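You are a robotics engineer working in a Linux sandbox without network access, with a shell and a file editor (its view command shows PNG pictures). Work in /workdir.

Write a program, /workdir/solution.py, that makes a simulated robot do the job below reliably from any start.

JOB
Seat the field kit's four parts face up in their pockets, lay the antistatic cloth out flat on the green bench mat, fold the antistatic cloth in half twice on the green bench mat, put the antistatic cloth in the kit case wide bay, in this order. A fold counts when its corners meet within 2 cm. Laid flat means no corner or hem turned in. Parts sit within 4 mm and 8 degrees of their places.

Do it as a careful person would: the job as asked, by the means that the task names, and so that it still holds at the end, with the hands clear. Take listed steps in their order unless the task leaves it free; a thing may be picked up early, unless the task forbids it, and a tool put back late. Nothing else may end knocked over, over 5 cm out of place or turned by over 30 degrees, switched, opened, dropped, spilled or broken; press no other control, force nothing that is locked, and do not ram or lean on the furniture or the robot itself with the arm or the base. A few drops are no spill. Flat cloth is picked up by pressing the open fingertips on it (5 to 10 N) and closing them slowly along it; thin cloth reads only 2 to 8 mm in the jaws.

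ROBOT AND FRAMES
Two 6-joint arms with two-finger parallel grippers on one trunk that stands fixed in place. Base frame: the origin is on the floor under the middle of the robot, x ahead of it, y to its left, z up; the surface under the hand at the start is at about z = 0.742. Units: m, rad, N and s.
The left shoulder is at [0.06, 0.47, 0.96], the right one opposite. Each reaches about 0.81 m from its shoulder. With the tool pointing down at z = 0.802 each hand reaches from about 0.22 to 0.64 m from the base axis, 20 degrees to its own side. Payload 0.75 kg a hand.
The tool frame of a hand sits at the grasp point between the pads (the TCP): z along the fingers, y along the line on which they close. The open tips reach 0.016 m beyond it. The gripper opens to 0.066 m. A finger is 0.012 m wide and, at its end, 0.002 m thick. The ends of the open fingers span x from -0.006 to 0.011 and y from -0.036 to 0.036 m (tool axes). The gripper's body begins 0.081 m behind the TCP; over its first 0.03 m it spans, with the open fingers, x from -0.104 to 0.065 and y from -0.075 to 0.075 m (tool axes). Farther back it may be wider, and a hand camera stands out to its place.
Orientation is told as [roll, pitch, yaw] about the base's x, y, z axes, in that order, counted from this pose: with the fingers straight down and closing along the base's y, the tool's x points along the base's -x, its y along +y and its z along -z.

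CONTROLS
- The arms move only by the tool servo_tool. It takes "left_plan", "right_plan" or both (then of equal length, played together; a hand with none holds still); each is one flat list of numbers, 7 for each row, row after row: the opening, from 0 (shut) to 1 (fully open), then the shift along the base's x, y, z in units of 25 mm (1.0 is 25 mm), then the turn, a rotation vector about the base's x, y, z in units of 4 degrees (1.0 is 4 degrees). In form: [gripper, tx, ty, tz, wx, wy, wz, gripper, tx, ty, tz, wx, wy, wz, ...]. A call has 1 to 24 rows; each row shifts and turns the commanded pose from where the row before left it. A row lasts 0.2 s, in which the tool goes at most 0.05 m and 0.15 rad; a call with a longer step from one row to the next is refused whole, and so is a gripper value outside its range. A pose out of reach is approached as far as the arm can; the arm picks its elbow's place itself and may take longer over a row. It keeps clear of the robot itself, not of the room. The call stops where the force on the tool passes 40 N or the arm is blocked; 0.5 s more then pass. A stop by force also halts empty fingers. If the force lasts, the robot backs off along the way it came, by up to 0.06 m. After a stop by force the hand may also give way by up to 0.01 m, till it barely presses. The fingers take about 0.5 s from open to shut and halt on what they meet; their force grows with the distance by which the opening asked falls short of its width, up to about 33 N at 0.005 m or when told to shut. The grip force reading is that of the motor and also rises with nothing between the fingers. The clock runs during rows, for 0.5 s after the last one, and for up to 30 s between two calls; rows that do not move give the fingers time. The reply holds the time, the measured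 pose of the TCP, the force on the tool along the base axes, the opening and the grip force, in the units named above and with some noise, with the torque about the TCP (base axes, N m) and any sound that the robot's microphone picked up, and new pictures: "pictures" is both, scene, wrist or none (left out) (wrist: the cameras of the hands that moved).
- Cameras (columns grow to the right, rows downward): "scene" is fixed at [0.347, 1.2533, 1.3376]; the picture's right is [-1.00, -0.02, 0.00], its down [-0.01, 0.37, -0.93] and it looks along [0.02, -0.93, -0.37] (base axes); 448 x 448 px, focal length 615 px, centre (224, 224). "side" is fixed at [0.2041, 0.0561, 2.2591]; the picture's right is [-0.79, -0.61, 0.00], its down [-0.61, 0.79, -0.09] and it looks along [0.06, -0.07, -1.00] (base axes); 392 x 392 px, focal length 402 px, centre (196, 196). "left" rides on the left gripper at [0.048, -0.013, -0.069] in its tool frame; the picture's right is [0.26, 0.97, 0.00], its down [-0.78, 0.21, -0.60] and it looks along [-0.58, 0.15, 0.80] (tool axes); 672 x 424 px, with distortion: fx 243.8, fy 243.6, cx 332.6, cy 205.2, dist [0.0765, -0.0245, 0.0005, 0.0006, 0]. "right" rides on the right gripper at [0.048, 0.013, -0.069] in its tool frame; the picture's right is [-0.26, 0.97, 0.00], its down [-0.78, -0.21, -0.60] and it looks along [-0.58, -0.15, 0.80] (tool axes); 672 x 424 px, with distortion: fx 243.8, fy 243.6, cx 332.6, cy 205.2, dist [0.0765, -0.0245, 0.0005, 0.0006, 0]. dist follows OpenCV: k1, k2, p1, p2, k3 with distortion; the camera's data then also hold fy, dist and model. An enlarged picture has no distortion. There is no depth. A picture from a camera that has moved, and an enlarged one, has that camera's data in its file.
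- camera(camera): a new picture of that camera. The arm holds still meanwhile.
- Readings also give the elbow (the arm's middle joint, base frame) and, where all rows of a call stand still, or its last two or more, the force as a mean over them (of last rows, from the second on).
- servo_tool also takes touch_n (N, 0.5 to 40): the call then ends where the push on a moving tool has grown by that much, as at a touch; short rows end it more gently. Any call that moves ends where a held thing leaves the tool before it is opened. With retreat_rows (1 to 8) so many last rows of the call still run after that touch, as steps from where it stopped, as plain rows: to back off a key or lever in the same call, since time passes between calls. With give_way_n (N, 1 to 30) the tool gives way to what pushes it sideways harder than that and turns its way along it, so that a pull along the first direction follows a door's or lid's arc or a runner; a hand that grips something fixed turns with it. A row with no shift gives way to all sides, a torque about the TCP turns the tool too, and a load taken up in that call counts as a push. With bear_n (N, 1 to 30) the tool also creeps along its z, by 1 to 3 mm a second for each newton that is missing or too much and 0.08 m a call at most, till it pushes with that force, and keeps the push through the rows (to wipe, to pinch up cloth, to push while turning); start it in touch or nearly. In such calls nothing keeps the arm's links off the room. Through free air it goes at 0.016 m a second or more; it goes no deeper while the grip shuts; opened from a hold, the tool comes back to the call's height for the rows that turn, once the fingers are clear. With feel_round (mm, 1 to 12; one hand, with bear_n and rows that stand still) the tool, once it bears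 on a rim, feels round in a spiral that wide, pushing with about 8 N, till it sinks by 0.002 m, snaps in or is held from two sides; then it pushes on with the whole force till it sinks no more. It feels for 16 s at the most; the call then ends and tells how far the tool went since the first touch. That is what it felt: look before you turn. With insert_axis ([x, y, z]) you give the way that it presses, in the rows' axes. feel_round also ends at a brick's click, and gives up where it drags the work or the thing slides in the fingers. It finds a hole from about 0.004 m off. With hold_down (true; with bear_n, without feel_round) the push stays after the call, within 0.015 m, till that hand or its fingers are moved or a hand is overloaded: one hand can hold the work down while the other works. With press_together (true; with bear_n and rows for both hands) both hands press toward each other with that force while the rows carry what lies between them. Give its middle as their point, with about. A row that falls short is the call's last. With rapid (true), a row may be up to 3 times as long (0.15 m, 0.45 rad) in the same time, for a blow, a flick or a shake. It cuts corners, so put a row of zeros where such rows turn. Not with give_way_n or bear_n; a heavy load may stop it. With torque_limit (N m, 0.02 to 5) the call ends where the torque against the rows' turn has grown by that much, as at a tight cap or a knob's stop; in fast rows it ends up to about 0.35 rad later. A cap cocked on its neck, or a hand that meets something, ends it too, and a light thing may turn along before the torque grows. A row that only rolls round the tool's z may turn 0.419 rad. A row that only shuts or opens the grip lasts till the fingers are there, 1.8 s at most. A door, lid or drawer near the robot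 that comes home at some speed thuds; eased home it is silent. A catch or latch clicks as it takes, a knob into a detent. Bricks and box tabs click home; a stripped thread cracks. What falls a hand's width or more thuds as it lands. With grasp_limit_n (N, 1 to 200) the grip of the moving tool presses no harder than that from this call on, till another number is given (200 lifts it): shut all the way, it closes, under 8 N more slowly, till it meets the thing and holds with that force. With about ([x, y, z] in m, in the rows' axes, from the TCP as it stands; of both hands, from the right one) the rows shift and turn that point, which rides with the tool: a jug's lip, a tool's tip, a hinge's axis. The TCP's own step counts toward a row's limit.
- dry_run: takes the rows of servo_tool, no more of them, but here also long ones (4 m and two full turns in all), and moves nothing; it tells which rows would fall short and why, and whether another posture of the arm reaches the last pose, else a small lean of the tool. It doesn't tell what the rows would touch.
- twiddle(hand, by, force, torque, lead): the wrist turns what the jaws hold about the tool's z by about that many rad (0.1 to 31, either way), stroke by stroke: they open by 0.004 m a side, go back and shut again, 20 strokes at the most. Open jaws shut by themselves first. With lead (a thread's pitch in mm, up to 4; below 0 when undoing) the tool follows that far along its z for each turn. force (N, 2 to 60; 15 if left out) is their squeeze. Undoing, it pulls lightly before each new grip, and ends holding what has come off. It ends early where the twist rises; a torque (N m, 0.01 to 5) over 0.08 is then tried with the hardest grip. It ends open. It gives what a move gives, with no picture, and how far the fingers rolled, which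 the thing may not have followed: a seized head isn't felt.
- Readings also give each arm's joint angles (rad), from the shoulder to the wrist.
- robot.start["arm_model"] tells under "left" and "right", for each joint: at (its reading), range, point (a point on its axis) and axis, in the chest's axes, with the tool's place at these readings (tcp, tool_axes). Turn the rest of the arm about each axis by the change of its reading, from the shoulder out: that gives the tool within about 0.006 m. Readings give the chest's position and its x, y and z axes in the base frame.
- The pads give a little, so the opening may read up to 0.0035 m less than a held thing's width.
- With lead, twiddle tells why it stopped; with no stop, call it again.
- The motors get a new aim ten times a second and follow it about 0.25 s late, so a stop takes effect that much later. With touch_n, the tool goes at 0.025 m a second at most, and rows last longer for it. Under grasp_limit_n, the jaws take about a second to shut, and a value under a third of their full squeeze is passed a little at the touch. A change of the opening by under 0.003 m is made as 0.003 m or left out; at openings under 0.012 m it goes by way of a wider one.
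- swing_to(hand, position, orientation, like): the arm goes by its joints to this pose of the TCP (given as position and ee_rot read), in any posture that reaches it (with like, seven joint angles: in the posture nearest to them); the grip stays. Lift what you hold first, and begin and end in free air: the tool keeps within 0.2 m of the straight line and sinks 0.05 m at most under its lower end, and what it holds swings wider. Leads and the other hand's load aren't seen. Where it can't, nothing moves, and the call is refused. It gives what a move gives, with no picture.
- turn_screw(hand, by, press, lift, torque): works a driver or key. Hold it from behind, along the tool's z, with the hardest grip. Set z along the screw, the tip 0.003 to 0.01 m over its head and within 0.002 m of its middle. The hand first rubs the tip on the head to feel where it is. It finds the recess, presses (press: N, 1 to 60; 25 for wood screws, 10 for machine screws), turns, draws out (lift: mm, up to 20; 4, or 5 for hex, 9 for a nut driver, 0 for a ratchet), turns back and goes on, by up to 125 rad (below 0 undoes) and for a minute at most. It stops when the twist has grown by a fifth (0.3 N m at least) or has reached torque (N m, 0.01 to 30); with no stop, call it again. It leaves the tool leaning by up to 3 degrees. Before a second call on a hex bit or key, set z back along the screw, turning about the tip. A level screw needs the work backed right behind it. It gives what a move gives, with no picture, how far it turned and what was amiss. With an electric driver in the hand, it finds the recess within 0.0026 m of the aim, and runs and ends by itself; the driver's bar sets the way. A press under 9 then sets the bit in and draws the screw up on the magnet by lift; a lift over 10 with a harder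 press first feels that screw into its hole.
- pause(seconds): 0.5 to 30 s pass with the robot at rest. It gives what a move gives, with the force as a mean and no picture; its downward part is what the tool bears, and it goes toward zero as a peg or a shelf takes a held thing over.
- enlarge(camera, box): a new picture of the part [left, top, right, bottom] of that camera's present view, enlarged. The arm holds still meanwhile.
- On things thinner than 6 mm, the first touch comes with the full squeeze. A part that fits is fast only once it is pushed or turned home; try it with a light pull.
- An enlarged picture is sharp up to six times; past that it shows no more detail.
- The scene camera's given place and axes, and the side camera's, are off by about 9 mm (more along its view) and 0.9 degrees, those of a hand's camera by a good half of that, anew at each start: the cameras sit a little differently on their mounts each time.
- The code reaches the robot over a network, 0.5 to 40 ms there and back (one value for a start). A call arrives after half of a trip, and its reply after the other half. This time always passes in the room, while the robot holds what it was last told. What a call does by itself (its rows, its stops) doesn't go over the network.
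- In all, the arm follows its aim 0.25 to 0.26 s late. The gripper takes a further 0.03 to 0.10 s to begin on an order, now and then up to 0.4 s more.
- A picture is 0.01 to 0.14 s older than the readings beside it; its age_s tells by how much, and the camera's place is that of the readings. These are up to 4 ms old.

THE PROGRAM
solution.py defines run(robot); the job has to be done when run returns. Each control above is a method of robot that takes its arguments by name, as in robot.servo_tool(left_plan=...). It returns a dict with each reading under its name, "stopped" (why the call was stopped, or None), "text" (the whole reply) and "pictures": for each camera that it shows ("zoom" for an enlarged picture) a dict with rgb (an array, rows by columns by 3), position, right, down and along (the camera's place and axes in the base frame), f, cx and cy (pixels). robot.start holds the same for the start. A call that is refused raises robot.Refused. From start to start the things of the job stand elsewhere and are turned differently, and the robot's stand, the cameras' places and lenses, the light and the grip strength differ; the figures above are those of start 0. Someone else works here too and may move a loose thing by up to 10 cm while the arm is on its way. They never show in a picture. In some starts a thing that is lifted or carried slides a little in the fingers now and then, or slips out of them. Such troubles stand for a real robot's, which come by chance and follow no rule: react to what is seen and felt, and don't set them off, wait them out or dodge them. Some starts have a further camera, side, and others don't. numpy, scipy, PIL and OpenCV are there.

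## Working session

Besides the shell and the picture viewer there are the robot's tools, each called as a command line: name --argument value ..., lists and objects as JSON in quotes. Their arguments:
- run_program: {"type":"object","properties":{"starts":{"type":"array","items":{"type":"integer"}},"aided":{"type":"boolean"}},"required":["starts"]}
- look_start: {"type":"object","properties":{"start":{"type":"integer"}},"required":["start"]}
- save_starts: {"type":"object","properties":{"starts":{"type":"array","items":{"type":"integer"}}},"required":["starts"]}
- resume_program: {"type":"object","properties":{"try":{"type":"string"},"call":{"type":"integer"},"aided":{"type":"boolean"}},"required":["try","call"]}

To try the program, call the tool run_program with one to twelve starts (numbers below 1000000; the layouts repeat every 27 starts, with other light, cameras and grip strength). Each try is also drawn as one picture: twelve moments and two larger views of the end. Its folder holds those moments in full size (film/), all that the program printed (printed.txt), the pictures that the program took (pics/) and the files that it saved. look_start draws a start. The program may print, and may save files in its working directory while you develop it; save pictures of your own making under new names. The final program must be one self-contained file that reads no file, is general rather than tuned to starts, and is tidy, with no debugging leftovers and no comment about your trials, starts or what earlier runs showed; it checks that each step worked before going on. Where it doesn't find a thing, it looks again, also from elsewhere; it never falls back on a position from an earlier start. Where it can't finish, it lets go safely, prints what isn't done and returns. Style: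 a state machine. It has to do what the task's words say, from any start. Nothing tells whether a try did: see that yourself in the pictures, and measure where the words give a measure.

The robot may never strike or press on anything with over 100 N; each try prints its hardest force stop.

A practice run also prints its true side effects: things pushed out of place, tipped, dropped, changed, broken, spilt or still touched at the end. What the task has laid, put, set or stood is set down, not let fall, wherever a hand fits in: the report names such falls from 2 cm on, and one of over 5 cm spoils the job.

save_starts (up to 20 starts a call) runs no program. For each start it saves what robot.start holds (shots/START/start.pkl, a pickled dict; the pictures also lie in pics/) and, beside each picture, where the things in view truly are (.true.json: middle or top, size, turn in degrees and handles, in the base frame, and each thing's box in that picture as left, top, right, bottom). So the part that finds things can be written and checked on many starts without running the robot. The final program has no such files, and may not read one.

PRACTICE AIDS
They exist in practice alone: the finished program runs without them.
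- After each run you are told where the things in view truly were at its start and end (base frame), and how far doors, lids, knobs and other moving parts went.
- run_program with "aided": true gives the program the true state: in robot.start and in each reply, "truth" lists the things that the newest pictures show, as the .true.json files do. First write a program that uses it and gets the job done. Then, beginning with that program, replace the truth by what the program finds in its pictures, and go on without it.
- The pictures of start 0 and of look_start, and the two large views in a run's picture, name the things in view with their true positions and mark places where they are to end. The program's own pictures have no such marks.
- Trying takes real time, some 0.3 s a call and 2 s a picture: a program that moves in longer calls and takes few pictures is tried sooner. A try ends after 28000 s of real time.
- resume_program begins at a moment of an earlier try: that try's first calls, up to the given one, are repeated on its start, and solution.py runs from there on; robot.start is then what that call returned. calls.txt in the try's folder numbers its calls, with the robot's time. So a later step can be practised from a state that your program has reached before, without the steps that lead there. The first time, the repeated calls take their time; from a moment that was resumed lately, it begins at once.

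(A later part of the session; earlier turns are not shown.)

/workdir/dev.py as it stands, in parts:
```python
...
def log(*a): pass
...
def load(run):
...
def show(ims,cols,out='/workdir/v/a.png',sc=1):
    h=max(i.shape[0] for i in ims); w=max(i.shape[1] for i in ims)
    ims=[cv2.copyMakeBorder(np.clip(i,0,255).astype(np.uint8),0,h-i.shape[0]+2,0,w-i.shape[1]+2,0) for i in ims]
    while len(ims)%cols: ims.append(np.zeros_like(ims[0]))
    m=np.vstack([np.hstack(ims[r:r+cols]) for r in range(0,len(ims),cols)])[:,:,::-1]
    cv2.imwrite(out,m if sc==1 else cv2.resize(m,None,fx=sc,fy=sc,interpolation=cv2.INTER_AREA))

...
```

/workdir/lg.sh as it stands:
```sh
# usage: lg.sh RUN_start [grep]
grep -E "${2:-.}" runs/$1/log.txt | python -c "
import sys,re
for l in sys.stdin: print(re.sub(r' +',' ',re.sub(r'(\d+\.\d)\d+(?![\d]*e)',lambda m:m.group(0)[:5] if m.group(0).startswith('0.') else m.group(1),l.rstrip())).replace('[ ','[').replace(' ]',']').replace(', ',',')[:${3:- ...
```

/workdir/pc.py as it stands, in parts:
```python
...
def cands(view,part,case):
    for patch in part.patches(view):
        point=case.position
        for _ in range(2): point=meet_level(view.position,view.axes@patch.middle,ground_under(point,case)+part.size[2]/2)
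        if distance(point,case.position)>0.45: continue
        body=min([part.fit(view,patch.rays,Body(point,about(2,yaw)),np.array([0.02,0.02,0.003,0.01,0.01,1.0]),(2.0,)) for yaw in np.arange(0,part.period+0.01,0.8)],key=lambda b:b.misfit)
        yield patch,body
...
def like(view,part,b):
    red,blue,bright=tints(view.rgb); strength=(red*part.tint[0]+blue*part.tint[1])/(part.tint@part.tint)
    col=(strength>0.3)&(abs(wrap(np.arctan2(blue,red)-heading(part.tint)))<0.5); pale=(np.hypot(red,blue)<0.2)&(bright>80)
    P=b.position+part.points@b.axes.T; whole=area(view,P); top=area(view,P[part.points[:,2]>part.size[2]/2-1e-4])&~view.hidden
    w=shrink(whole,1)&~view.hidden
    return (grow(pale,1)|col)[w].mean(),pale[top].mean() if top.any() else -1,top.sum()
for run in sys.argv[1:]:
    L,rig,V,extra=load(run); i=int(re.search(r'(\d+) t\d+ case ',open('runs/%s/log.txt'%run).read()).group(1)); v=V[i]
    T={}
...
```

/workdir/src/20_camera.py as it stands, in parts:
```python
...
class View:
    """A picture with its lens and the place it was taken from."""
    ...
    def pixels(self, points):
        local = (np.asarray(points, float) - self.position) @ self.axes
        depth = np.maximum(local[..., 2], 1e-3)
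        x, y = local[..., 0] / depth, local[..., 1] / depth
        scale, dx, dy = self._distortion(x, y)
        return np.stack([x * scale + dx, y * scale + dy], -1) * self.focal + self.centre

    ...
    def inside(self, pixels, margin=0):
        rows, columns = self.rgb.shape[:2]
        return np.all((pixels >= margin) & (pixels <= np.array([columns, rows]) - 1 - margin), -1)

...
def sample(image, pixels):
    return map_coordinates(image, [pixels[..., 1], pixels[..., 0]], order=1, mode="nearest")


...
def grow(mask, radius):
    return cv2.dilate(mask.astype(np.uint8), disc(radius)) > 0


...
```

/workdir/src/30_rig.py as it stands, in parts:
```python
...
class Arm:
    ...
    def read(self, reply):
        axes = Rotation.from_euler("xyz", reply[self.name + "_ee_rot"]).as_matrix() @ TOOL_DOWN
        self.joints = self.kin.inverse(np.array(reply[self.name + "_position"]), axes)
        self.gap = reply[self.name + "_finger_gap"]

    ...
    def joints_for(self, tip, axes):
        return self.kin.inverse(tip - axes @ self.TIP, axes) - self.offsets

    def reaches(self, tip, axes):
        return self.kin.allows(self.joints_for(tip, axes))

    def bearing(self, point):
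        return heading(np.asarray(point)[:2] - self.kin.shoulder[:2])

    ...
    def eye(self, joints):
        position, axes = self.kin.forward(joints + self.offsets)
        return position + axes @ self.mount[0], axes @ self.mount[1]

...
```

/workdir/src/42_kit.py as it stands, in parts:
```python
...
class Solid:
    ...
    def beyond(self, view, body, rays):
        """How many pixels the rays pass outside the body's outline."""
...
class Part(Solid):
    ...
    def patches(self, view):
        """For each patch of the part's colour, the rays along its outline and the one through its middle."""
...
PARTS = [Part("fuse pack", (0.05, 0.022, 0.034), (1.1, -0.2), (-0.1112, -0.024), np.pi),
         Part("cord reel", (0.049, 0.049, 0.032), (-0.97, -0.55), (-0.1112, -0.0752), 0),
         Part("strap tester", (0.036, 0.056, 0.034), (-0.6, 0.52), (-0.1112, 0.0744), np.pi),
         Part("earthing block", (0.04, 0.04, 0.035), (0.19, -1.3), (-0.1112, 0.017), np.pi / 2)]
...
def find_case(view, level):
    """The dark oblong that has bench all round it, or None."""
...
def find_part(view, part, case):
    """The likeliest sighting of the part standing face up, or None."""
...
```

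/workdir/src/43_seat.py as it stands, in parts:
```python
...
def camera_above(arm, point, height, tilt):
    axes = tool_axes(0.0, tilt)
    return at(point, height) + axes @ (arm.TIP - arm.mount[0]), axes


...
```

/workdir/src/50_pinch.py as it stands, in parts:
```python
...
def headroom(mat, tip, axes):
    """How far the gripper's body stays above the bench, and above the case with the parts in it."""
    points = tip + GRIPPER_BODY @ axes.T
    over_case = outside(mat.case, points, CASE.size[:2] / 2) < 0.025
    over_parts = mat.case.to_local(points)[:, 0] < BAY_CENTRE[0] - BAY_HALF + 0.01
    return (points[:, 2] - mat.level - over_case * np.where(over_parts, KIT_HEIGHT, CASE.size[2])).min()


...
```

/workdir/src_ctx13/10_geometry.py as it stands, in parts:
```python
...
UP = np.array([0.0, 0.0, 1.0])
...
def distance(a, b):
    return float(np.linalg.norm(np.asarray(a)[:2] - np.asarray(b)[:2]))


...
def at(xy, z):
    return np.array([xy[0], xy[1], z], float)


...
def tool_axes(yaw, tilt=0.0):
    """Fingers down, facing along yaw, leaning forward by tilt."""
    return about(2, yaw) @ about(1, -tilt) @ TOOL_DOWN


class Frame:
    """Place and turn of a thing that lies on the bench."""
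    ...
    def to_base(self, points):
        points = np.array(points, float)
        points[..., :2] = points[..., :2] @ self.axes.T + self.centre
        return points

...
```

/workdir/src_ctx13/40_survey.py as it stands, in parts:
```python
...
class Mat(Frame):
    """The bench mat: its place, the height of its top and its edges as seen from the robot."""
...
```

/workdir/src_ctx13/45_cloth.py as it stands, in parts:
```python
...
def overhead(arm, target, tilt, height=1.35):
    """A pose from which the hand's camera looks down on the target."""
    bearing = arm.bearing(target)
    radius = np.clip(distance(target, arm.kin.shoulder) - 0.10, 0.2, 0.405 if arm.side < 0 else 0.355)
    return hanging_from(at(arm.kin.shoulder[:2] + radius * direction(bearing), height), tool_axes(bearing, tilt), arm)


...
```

View /workdir/v/a.png

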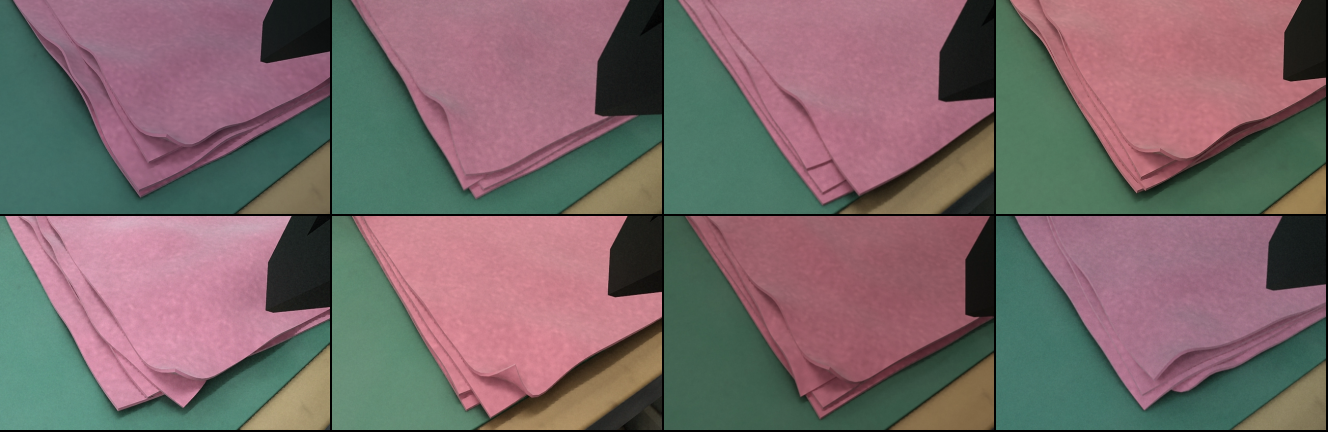

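```bash
cd /workdir && cat > t.py <<'E'
from dev import *
import re
exec(open('pc.py').read().split('for run in')[0].replace('for patch in part.patches(view)','for patch,mid in part.patches(view)').replace('patch.middle','mid').replace('patch.rays','patch'))
ims=[]
for run in sys.argv[1:]:
    L,rig,V,extra=load(run); i0=int(re.search(r'(\d+) t\d+ case ',open('runs/%s/log.txt'%run).read()).group(1)); case=find_case(V[i0],0.74)
    for i in [i for i in V if i>=i0][:7]:
        v=V[i]; out=[]
        for part in PARTS:
            T=v.truth.get(part.name)
            if not T: out.append(part.name[0]+' -'); continue
            c=[(p,b) for p,b in cands(v,part,case) if distance(b.position,T['centre'])<0.03]
            out.append(part.name[0]+' '+('ok' if find_part(v,part,case) else ' '.join('%.1f/%d x%.0f F%.2f m%.2f/%d'%(b.misfit,b.support,part.beyond(v,b,p).max(),*like(v,part,b)) for p,b in c)))
        print(run[9:],i,' | '.join(out))
    ims.append(V[i0].rgb[::-1,::-1])
show(ims,2)
E
python t.py 076_start33 076_start35; sh lg.sh 076_start30 "TROUBLE|TRUE|gripped|close|STOP|KIT" 120 | head -40
```

```text
33 43 f ok | c  | s ok | e ok
33 46 f ok | c  | s ok | e ok
33 49 f ok | c  | s  | e ok
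33 52 f ok | c  | s ok | e ok
33 55 f  | c  | s  | e 
33 58 f ok | c  | s ok | e ok
33 61 f ok | c 0.2/26 x0 F0.94 m0.00/82 | s ok | e 0.1/46 x0 F1.00 m-1.00/0
35 43 f ok | c 0.2/44 x0 F1.00 m0.00/266 | s ok | e ok
35 46 f ok | c 0.2/28 x0 F1.00 m0.00/39 | s ok | e ok
35 49 f ok | c  | s  | e 
35 52 f ok | c 0.1/26 x0 F1.00 m0.00/62 | s ok | e ok
35 55 f  | c  | s  | e 
35 58 f ok | c  | s ok | e ok
35 61 f 0.3/41 x0 F1.00 m-1.00/0 | c 0.4/39 x1 F0.99 m0.00/374 | s ok | e ok
55 t50 close fuse pack [-0.497 -3.3 0.800] 0.185 119 0.003 0.022
58 t52 close fuse pack [0.430 0.457 0.985] 0.209 154 0.003 0.022
63 t56 gripped [0.373 1.0 -0.241] 0.021 0.022
128 t106 TRUE [-0.8,-1.0,0.0,0.0,0.0]
152 t126 close cord reel [1.3 0.575 -1.3] 0.315 124 0.004 0.049
155 t128 close cord reel [0.322 0.253 -1.3] 0.289 156 0.004 0.049
161 t134 gripped [-1.4 -0.540 -1.3] 0.047 0.049
322 t253 TROUBLE the cord reel won't go into its pocket
350 t282 close cord reel [1.3 0.182 -0.653] 0.316 124 0.004 0.049
353 t284 close cord reel [0.488 0.630 -0.655] 0.283 157 0.004 0.049
359 t289 gripped [0.764 -2.0 -1.9] 0.046 0.049
531 t416 TROUBLE the cord reel won't go into its pocket
559 t445 close cord reel [2.0 0.425 -0.509] 0.327 121 0.004 0.049
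562 t447 close cord reel [0.047 0.143 -0.310] 0.299 159 0.004 0.049
566 t451 gripped [-0.946 0.242 -0.936] 0.046 0.049
707 t555 STOP stopped in row 1 (left hand): the held thing left the tool; the commanded pose is now the measured one
710 t558 TROUBLE the cord reel slipped out of the fingers
718 t566 close cord reel [-1.0 1.1 -0.097] 1.5 59 0.004 0.049
721 t568 close cord reel [-0.798 0.182 0.170] 1.5 86 0.004 0.049
728 t574 gripped [0.539 1.0 -0.885] 0.05 0.049
801 t629 TROUBLE the case isn't where it was
811 t639 close cord reel [-1.3 1.1 -1.9] 0.759 96 0.004 0.049
814 t641 close cord reel [0.076 0.014 -3.0] 0.762 132 0.003 0.049
821 t647 gripped [-0.047 0.005 -0.383] 0.047 0.049
823 t651 STOP stopped in row 7 (left hand): the held thing left the tool; the commanded pose is now the measured one
824 t652 TROUBLE the cord reel slipped out of the fingers
832 t661 close cord reel [-1.7 1.5 -0.341] 1.0 91 0.003 0.049
835 t662 close cord reel [0.966 -0.389 -1.2] 1.3 97 0.003 0.049
842 t668 gripped [0.152 0.543 -0.786] 0.049 0.049
957 t756 TROUBLE the case isn't where it was
967 t766 close cord reel [-1.9 2.0 0.506] 1.3 76 0.003 0.049
970 t767 close cord reel [0.190 0.507 -0.435] 1.4 95 0.003 0.049
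976 t773 gripped [-0.790 0.506 -1.1] 0.048 0.049
1002 t795 TRUE [1.0,-0.7,0.0,0.0,0.0]
1008 t800 close strap tester [0.799 0.023 -0.566] 0.785 108 0.000 0.036
1011 t802 close strap tester [0.107 0.557 -0.470] 0.952 111 0.000 0.036
1017 t807 gripped [0.667 -1.4 0.832] 0.035 0.036
1038 t827 TRUE [-0.8,-1.2,0.0,0.0,0.0]
1044 t835 close earthing block [-0.463 -1.2 1.9] 0.290 133 0.003 0.04
1047 t836 close earthing block [0.258 0.005 2.5] 0.218 171 0.003 0.04
```

View /workdir/v/a.png

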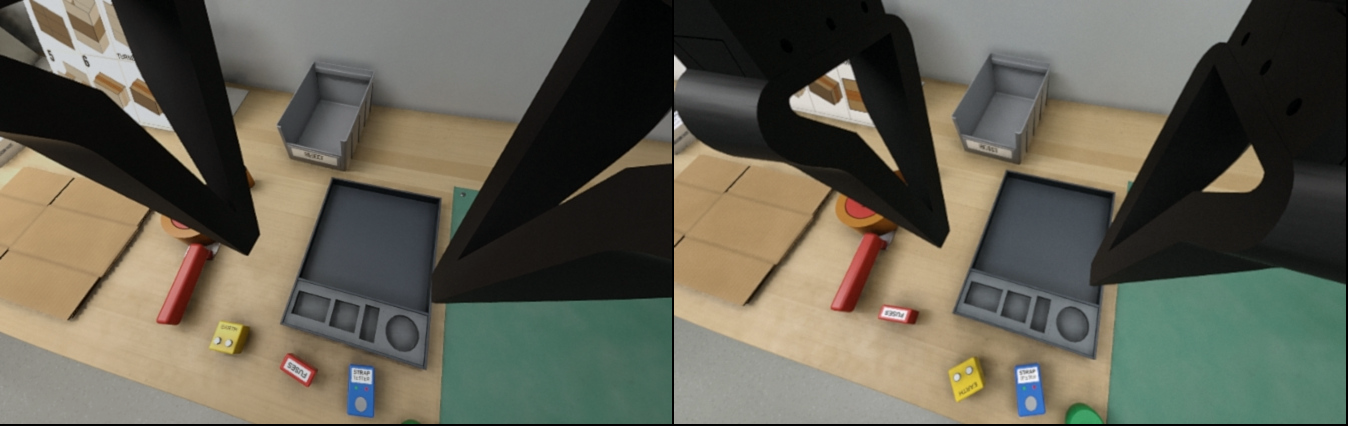

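```bash
cd /workdir && cat > t.py <<'E'
from dev import *
for run in ('076_start33','076_start30'):
    L,rig,V,extra=load(run); mat=Mat(*extra['mat']); arm=rig.left; arm.gap=0.066; pic=L[43][2]['pictures']['left']
    front=np.array([0.378,mat.centre[1]+0.362]); g=np.array([[front[0]+x,front[1]+y,0.775] for x in np.arange(0.12,-0.151,-0.03) for y in np.arange(0.3,-0.281,-0.03)])
    rows=[[] for _ in range(10)]; hs=[]
    for off,tilt in (((0,0),-0.17),((-0.09,-0.1),-0.1),((-0.09,0.1),-0.1),((-0.13,0.0),0.0),((-0.12,-0.2),0.0)):
        point=front+off; poses=[camera_above(arm,point,mat.level+h,tilt) for h in np.arange(0.44,0.2,-0.02)]; pose=next((p for p in poses if arm.reaches(*p)),None); hs.append(pose and pose[0].round(2))
        pose=pose or overhead(arm,point,tilt); v=View(pic,*arm.eye(arm.joints_for(*pose))); px=v.pixels(g); ok=v.inside(px,20)&(sample(grow(arm.fingers,15).astype(float),px)==0)
        for r,o in zip(rows,ok.reshape(10,-1)): r.append(''.join('#' if a else '.' for a in o))
    print(*hs); print('\n'.join('  '.join(r) for r in rows))
E
python t.py; sh lg.sh 076_start30 "crept|sight" 150 | sed -n '17,38p'
```

```text
[0.4  0.28 1.1 ] [0.32 0.18 1.1 ] [0.32 0.38 1.1 ] [0.29 0.28 1.1 ] [0.3  0.08 1.1 ]
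.....########.......  .......##########...  .#########..........  ....#########.......  ...........#########
.....########....###  ........########....  .#########..........  ....#########.......  ...........#########
##..################  ........########....  .#########.......###  ....#########.......  ...........#########
####################  ##......########....  .#########....######  ....#########....###  #######....#########
##################..  ######.#############  .###################  ##.#################  ####################
##############......  ####################  ##################..  ####################  ####################
###########.........  ####################  ###############.....  ##################..  ####################
#######.............  ##################..  ###########.........  ##############......  ####################
###.................  ##############......  ########............  ###########.........  ################....
....................  ##########..........  ####................  #######.............  .###########........
[0.41 0.17 1.06] [0.32 0.07 1.06] [0.32 0.27 1.1 ] [0.29 0.17 1.1 ] [ 0.3  -0.03  0.92]
......#######.......  ........#########...  .#########..........  .....#########......  ............########
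#.....#######...####  .........########...  ..########.........#  .....########.......  .............#######
####################  .........#######....  ..########......####  .....########......#  .............######.
####################  ####.....#######....  ..########...#######  ##...#########..####  .###..........#####.
##################..  ####################  ####################  ####################  ...#####......#####.
##############......  ####################  ###################.  ####################  ....########..#####.
###########.........  ####################  ###############.....  ###################.  .....###############
#######.............  ##################..  ############........  ###############.....  ......##############
###.................  ###############.....  ########............  ############........  .......##########...
....................  ###########.........  #####...............  ########............  .........####.......
212 t172 sight [0.404 0.094 0.214] 0.601 187 [-0.122 0.288 2.6] [-0.004 -0.209 0.000] 0.275 104
216 t175 crept [0.308 -0.295 1.3] [0.555 0.218 0.277] [-1.8,1.2,14.0,0.0,1.0]
226 t182 sight [-0.583 -0.024 -0.494] 0.673 196 [0.213 0.339 2.3] [-0.012 -0.100 0.000] 0.261 106
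230 t185 crept [-0.248 0.150 0.110] [-0.481 -0.487 0.201] [-0.8,0.2,15.0,0.0,0.0]
240 t192 sight [0.330 0.065 0.129] 0.538 186 [-0.108 0.367 2.5] [-0.003 0.305 0.000] 0.253 101
246 t197 crept [1.4 -0.662 1.6] [0.761 0.702 0.294] [-0.8,0.2,14.0,0.0,1.0]
251 t200 sight [-0.117 -0.044 -0.131] 0.564 179 [-0.131 0.215 2.4] [-0.010 -0.179 0.000] 0.283 104
256 t204 crept [0.410 0.379 -0.478] [-0.339 -0.204 0.135] [0.2,0.2,15.0,0.0,0.0]
265 t210 sight [-0.059 0.135 0.086] 0.564 187 [0.129 0.426 2.5] [-0.007 -0.193 0.002] 0.272 102
268 t213 crept [0.087 -0.092 2.3] [0.484 0.232 0.381] [-0.8,0.2,13.0,0.0,1.0]
278 t220 sight [-0.088 0.043 0.210] 0.574 184 [0.002 0.425 2.3] [-0.006 0.215 0.000] 0.273 102
282 t223 crept [0.350 -0.849 1.4] [0.226 0.537 0.274] [0.2,1.2,13.0,0.0,1.0]
292 t230 sight [-0.075 0.019 0.254] 0.508 185 [0.086 0.361 2.7] [-0.007 -0.309 0.000] 0.205 104
295 t233 crept [-0.225 -0.282 2.5] [0.087 -0.279 0.220] [-0.8,1.2,13.0,0.0,0.0]
305 t240 sight [-0.936 0.510 -0.095] 0.496 198 [0.189 0.189 2.8] [-0.003 -0.099 0.000] 0.234 106
308 t242 crept [0.697 0.06 3.1] [0.633 0.304 0.560] [-1.8,-0.8,12.0,0.0,1.0]
316 t248 sight [-0.201 -0.451 -0.191] 0.504 185 [-0.050 0.178 2.9] [-0.007 -0.201 0.002] 0.220 105
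319 t251 crept [0.036 -0.129 2.5] [0.151 0.054 0.186] [-1.8,2.2,13.0,0.0,1.0]
363 t294 sight [0.097 1.4 -1.5] 1.0 194 [1.4 0.171 10.2] [-0.035 -2.4 -0.000] 0.261 158
371 t299 sight [-0.164 0.078 -0.131] 0.425 192 [1.0 -0.138 10.4] [-0.008 0.381 -0.007] 0.288 154
376 t303 crept [0.495 -0.691 0.687] [0.424 1.3 0.601] [-1.5,0.2,15.0,0.0,2.0]
384 t309 sight [-0.142 0.407 -0.299] 0.408 185 [1.0 0.618 10.2] [0.011 -0.166 -0.] 0.261 155
```

```bash
cd /workdir && sh lg.sh 076_start30 "crept|down" 110 | awk '$1>160 && $1<300' | cut -d' ' -f1,3- | head -48; for s in 27 28 29 30 31 32 34 36 37 38; do echo -n "$s: "; awk '/gripped/{if(n)printf "%d ",n; n=0} /crept/{n++} END{print n}' runs/076_start$s/log.txt; done
```

```text
177 crept [0.538 0.278 1.2] [0.856 0.331 0.305] [-1.8,-0.8,14.0,0.0,1.0]
178 down [-0.423 -0.949 -1.8] 14.1 3.4
179 down [0.012 -0.847 -2.0] 13.9 7.2
191 crept [-0.078 0.047 0.686] [0.384 0.499 0.071] [-0.8,0.2,14.0,0.0,1.0]
192 down [-0.065 -0.027 -0.507] 15.4 4.1
204 crept [0.458 0.506 1.0] [0.426 0.207 0.231] [-1.8,-0.8,14.0,0.0,1.0]
205 down [-0.418 -0.845 -0.987] 15.0 4.0
216 crept [0.308 -0.295 1.3] [0.555 0.218 0.277] [-1.8,1.2,14.0,0.0,1.0]
217 down [-1.1 0.674 -1.5] 14.4 3.8
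218 down [-0.133 -0.389 -4.1] 11.8 5.2
230 crept [-0.248 0.150 0.110] [-0.481 -0.487 0.201] [-0.8,0.2,15.0,0.0,0.0]
231 down [-0.989 0.023 -1.0] 14.9 3.0
232 down [-0.391 -0.336 -1.5] 14.4 6.5
246 crept [1.4 -0.662 1.6] [0.761 0.702 0.294] [-0.8,0.2,14.0,0.0,1.0]
256 crept [0.410 0.379 -0.478] [-0.339 -0.204 0.135] [0.2,0.2,15.0,0.0,0.0]
257 down [-0.072 -0.232 0.742] 16.7 4.2
268 crept [0.087 -0.092 2.3] [0.484 0.232 0.381] [-0.8,0.2,13.0,0.0,1.0]
269 down [-1.2 0.075 -2.3] 13.6 3.9
270 down [-0.719 -0.384 -3.3] 12.6 6.9
282 crept [0.350 -0.849 1.4] [0.226 0.537 0.274] [0.2,1.2,13.0,0.0,1.0]
283 down [0.342 0.559 -1.5] 14.4 3.8
284 down [0.940 -0.225 -2.2] 13.7 7.1
295 crept [-0.225 -0.282 2.5] [0.087 -0.279 0.220] [-0.8,1.2,13.0,0.0,0.0]
296 down [-0.705 1.7 -4.3] 11.6 2.1
297 down [-0.119 1.1 -4.4] 11.5 6.0
27: 1 3 1 1
28: 1 3 1 1
29: 2 4 1 0
30: 4 12 12 10 4 7 1 1 1
31: 1 3 1 1
32: 3 1 1 2
34: 1 1 1 1
36: 4 9 1 1
37: 1 9 1 1
38: 1 1 1 1
```

```bash
cd /workdir; for s in 36 37; do sh lg.sh 076_start$s "crept|down|gripped" 110 | awk '/gripped/{g++} g==2' | cut -d' ' -f3- | sed 's/\] \[[^]]*\] \[/] [/' | awk '/crept/{printf "\n%s",$0} /down/{printf " | %s %s",$(NF-1),$NF}'; done
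```

```text
crept [0.251 0.358 -0.282] [-1.8,0.2,16.0,0.0,0.0] | 15.3 3.1 | 15.3 7.1
crept [-0.362 0.183 -0.076] [-0.8,1.2,16.0,0.0,0.0] | 14.5 2.4 | 14.4 6.4
crept [0.052 -0.272 0.583] [-1.8,1.2,15.0,0.0,1.0] | 15.4 4.0
crept [0.060 0.645 -0.918] [-1.8,1.2,16.0,0.0,0.0] | 15.5 2.6 | 14.6 5.7
crept [1.0 0.217 -0.548] [-2.8,0.2,16.0,0.0,1.0]
crept [-0.031 -0.301 0.043] [0.2,0.2,15.0,0.0,0.0] | 15.1 3.1 | 12.9 5.0
crept [0.800 -0.108 1.9] [-1.8,2.2,14.0,0.0,1.0] | 13.9 3.9 | 13.2 7.2
crept [0.517 -0.807 1.8] [-2.8,2.2,14.0,0.0,1.0] | 13.2 3.0 | 12.6 6.5
crept [0.214 0.611 -0.144] [-0.8,1.2,16.0,0.0,1.0] | 14.7 2.6 | 10.8 2.6 | 6.7 2.5 | 2.9 2.8 | 0.794 4.6
crept [-0.008 -0.413 -0.197] [0.2,1.2,15.0,0.0,1.0] | 16.0 3.9 | 13.9 5.7
crept [-0.176 -0.145 -0.598] [-0.8,0.2,15.0,0.0,0.0] | 16.2 3.6 | 15.7 7.1
crept [-0.533 -0.069 -0.003] [-0.8,1.2,15.0,0.0,0.0] | 15.6 3.6 | 15.0 7.0
crept [0.300 -0.001 0.112] [-2.8,2.2,14.0,0.0,0.0] | 14.9 3.0 | 14.4 6.5
crept [0.396 -0.901 1.6] [-2.8,1.2,13.0,0.0,0.0] | 14.0 3.7 | 10.9 4.6
crept [0.378 -0.406 -0.274] [0.5,0.3,15.0,0.0,1.0] | 15.9 3.7 | 15.9 7.6
crept [0.368 -0.504 -0.334] [-0.5,1.2,15.0,0.0,0.0] | 15.8 3.5 | 14.9 6.5
crept [0.074 0.317 -0.548] [-1.5,-0.8,15.0,0.0,0.0] | 15.2 2.6 | 15.1 6.5
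crept [-0.249 -0.226 -0.657] [0.5,0.3,16.0,0.0,0.0] | 14.4 1.7 | 10.7 2.1 | 7.2 2.6 | 3.3 2.6 | 1.4 4.7
```

```bash
cd /workdir && cat > t.py <<'E'
from dev import *
L,rig,V,extra=load('076_start29'); arm=rig.left
for my in(-0.09,-0.19):
  mat=Mat(0.5,my,0,0.742); mat.case=Frame(*mat.to_base([0.028,0.362]),0)
  for spot in ([mat.near+0.06,mat.left-0.09],[mat.near+0.06,mat.left-0.05]):
    tip=at(spot,0.742+0.014); b=arm.bearing(tip); out=[]
    for yaw in (-np.pi/2,0,np.pi/2,b-np.pi/2,b,b+np.pi/2):
        ok=[t for t in np.arange(-1.2,1.2,0.05) if all(arm.reaches(tip+h*UP,tool_axes(yaw,t)) for h in(0,0.04)) and headroom(mat,tip,tool_axes(yaw,t))>0.004]
        out.append('%.1f:%.2f..%.2f'%(yaw,min(ok),max(ok)) if ok else '-')
    print(np.round(spot,2),round(distance(spot,arm.kin.shoulder),2),*out)
import re
ids=[i for i in V if i>int(re.search(r'(\d+) t\d+ TROUBLE',open('runs/076_start29/log.txt').read()).group(1))][:4]
ims=[]
for i in ids:
    v=V[i]; q=v.pixels([0.331,0.259,0.76]).astype(int); ims.append(cv2.resize(cv2.getRectSubPix(v.rgb,(110,110),(float(q[0]),float(q[1])))[::-1,::-1],None,fx=2.5,fy=2.5,interpolation=cv2.INTER_CUBIC))
show(ims,4); print(ids)
E
python t.py
```

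```text
[0.33 0.04] 0.51 -1.6:-0.40..0.70 0.0:-0.60..1.05 1.6:-0.50..0.40 -2.6:-0.80..0.70 -1.0:-0.30..0.50 0.6:-0.50..1.05
[0.33 0.08] 0.48 -1.6:-0.60..0.70 0.0:-0.75..1.05 1.6:-0.50..0.60 -2.5:-0.80..0.70 -1.0:-0.50..0.45 0.6:-0.50..1.05
[ 0.33 -0.06] 0.6 -1.6:0.10..0.70 0.0:0.15..1.05 1.6:-0.50..-0.10 - -1.1:0.10..0.60 -
[ 0.33 -0.02] 0.56 -1.6:-0.10..0.70 0.0:-0.20..1.05 1.6:-0.50..0.10 -2.6:-0.75..0.70 -1.1:-0.05..0.55 0.5:-0.50..0.75
[231, 234, 237, 240]
```

View /workdir/v/a.png

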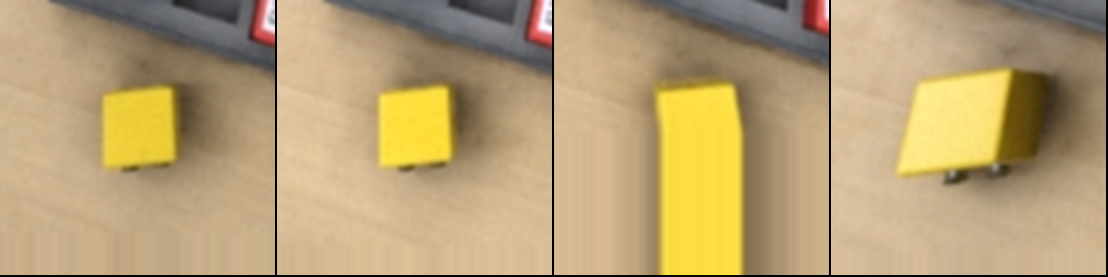

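```bash
cd /workdir && wc -l src/*.py && cat b.sh && cat j1m.py && cat src/dev_draw.py
```

```text
   124 src/10_geometry.py
   170 src/20_camera.py
   209 src/30_rig.py
   132 src/40_survey.py
   189 src/42_kit.py
   216 src/43_seat.py
   159 src/45_cloth.py
   261 src/50_pinch.py
   186 src/60_flatten.py
   294 src/70_fold.py
   138 src/80_job.py
    57 src/dev_draw.py
    23 src/dev_log.py
  2158 total
cat src/10*.py src/dev_log.py src/dev_draw.py src/[2-8]*.py $@ > solution.py && python -m py_compile solution.py
class DevJob(Job):
    MOST_VISITS=dict(Job.MOST_VISITS,spread=22,fold_once=3,fold_again=3,stow=4)
def run(robot):
    import traceback
    W.robot=robot=Logged(robot); W.hist=[]; W.mat=None; job=DevJob(robot)
    try: job.run()
    except Exception as e: log(traceback.format_exc()); W.hist.append('EXC '+repr(e)[:90])
    print(round(robot.t),*W.hist); saved(job.rig,W.mat)


class X: brush=0.0075; gx=0.545; gy=-0.008; most=1.85; low=0.025; side=0.01; ridges=[(0.016,0.054),(0.018,0.06),(0.028,0.06)]; lay=[(0.225,1.0),(0.15,0.8),(0.1,0.56),(0.05,0.3),(0.015,0.12),(0,0)]; over=0.01; caught=0.005; after=0.0; pleat=0.004; drop=0.003; force2=7; arc=[(0.1,0.023,0.045,-0.35,0.1),(0.27,0.073,0.06,-0.95,0.3),(0.45,0.113,0.055,-1.3,0.5),(0.72,0.103,0.045,-0.87,0.7),(0.92,0.058,0.04,-0.43,0.8),(0.99,0.013,0.03,-0.09,0.8),(1,0,0.013,0,0.8)]; lefty=-0.1; slant=0.33; show=2; even2=0.007; round=[(0.25,0.045,0.03),(0.6,0.05,0.03),(1,0,0.025),(1,0,0.012)]; band=0.045; rub=4; shy=0.003; even=0.0085; aside=0.002; bias=0.004; close=0.0004; attempts=2; across=0.9; step=0.006; margin2=0.008; lead=0.0025; sink=0.001; maxroll=0.3; pics={}; force=5; thick=0.002; inset2=0.024; bite2=0.021; biteM=0.03; inM=0.01; highM=0.05; out2=0.002; biteC=0.036; high=0.1; way=1.0; stretch=0.002; vary=None
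def peek(rig,arm,what): rig.robot.camera(camera=arm.name); log('peek',what,K())
class W: k=0; tag='heap'; robot=None
def log(*a): W.robot.say(*a)
def tag(t): W.tag=t
def K(): return (np.array(W.robot.truth['antistatic cloth']['own_corners'])*1e3-[0,0,742]).round().astype(int).tolist() if 'antistatic cloth' in W.robot.truth else None
def spread():
    if not K(): return None
    k=np.array(K(),float); d=np.linalg.norm(k[:,None]-k,axis=-1); return np.sort(d[np.triu_indices(4,1)]).round().astype(int).tolist()
def xy():
    if not K(): return [0]*6
    k=np.array(K(),float)[:,:2]; d=np.linalg.norm(k[:,None]-k,axis=-1); return np.sort(d[np.triu_indices(4,1)]).round().astype(int).tolist()
def charted(chart,rgb,mat): W.ch,W.im,W.mat=chart,np.clip(rgb,0,255).astype(np.uint8),mat
def seen(rig,sh):
    t=W.robot.truth.get('antistatic cloth'); W.title=W.tag+(' %.2f'%sh.cover if sh else '')
    if t:
        for p in t['own_corners']: cv2.circle(W.im,tuple(W.ch.cells(p).round().astype(int).tolist()),3,(0,0,255),-1)
        W.title+=' %.2f'%t['lies_open']
    if sh: log('SEEN',W.k+1,W.title,K(),[(round(np.degrees(t.angle))) for t in sh.tips])
    W.k+=1; draw()
def draw(marks=()):
    if not hasattr(W,'title'): return
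    for p,line,o in marks:
        n=direction(line+np.pi/2)*o/2; cv2.line(W.im,*[tuple(W.ch.cells(q).round().astype(int).tolist()) for q in (p-n,p+n)],(255,255,0),2)
    y0=int(W.ch.cells([0,W.mat.centre[1]-0.5])[0]); im=W.im[20:380,max(y0,0):y0+510][::-1,::-1].copy(); cv2.putText(im,W.title,(5,28),0,1.0,(255,0,0),2)
    cv2.imwrite('m%02d.png'%W.k,im[:,:,::-1])
def zoom(rig,a,p,size):
    v=rig.look(a); px=v.pixels(at(p,0.745)); r=size/2*243/np.linalg.norm(at(p,0.745)-v.position)
    if v.inside(px,5): rig.robot.enlarge(camera=a.name,box=[int(max(px[0]-r*1.58,0)),int(max(px[1]-r,0)),int(min(px[0]+r*1.58,671)),int(min(px[1]+r,423))])
def scene_zoom(rig,p,size):
    pic=rig.robot.start['pictures']['scene']; ax=np.array([pic['right'],pic['down'],pic['along']]); l=ax@(p-np.array(pic['position'])); c=l[:2]/l[2]*pic['f']+[pic['cx'],pic['cy']]; r=size/2*pic['f']/l[2]
    rig.robot.enlarge(camera='scene',box=[int(max(c[0]-r,0)),int(max(c[1]-r,0)),int(min(c[0]+r,447)),int(min(c[1]+r,447))])
def saved(rig,mat): W.robot.save(dict({a.name:(a.offsets,a.mount,a.gains,a.fingers) for a in rig.arms},mat=None if mat is None else [*mat.numbers(),mat.level]))
def guarded(body,resume=False):
    def run(robot):
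        import traceback
        W.robot=robot=Logged(robot); W.hist=[]; W.mat=None; rig=None
        try:
            if resume: rig,mat=resumed(robot)
            else: rig=Rig(robot); mat=survey(rig); log('mat',mat.numbers(),mat.level)
            W.mat=mat; W.rig=rig; mat.case=Frame(*mat.to_base([0.028,0.362]),mat.yaw); body(rig,mat)
        except Exception as e: log(traceback.format_exc() if not isinstance(e,Trouble) else e); W.hist.append('EXC '+repr(e)[:90])
        print(robot.t,*W.hist); saved(rig,W.mat)
    return run
def rel(part):
    T=W.robot.truth
    if part.name not in T: return None
    t,c=T[part.name],T['kit case']; p=Frame(*c['centre'][:2],np.radians(c['yaw']+180)).to_local(t['centre'])
    return [float(x) for x in [round(1e3*(p[0]-part.pocket[0]),1),round(1e3*(p[1]-part.pocket[1]),1),round(1e3*(p[2]-0.748-part.size[2]/2)),round(float(np.degrees(wrap(np.radians(t['yaw']-c['yaw']),part.period or 1e-9)))),t["tilt"]]]
def report(job):
    sh,rig=job.shape,job.rig
    if W.tag in('F1','F2','ST','BR'):
        sp=spread(); W.hist.append('%s:%s'%(W.tag,sp and (xy()[:2] if W.tag=='F1' else '%d/%d'%(xy()[-1],sp[-1])))); log('RES',W.tag,K(),(sh.corners()*1e3).round().astype(int).tolist(),round(sh.cover,3))
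        zoom(rig,rig.left if W.tag=='ST' else rig.right,sh.centre,0.4 if W.tag=='F1' else 0.3)
    else: W.hist.append(W.tag[0]+'%d'%min(sh.cover*10,9))
```

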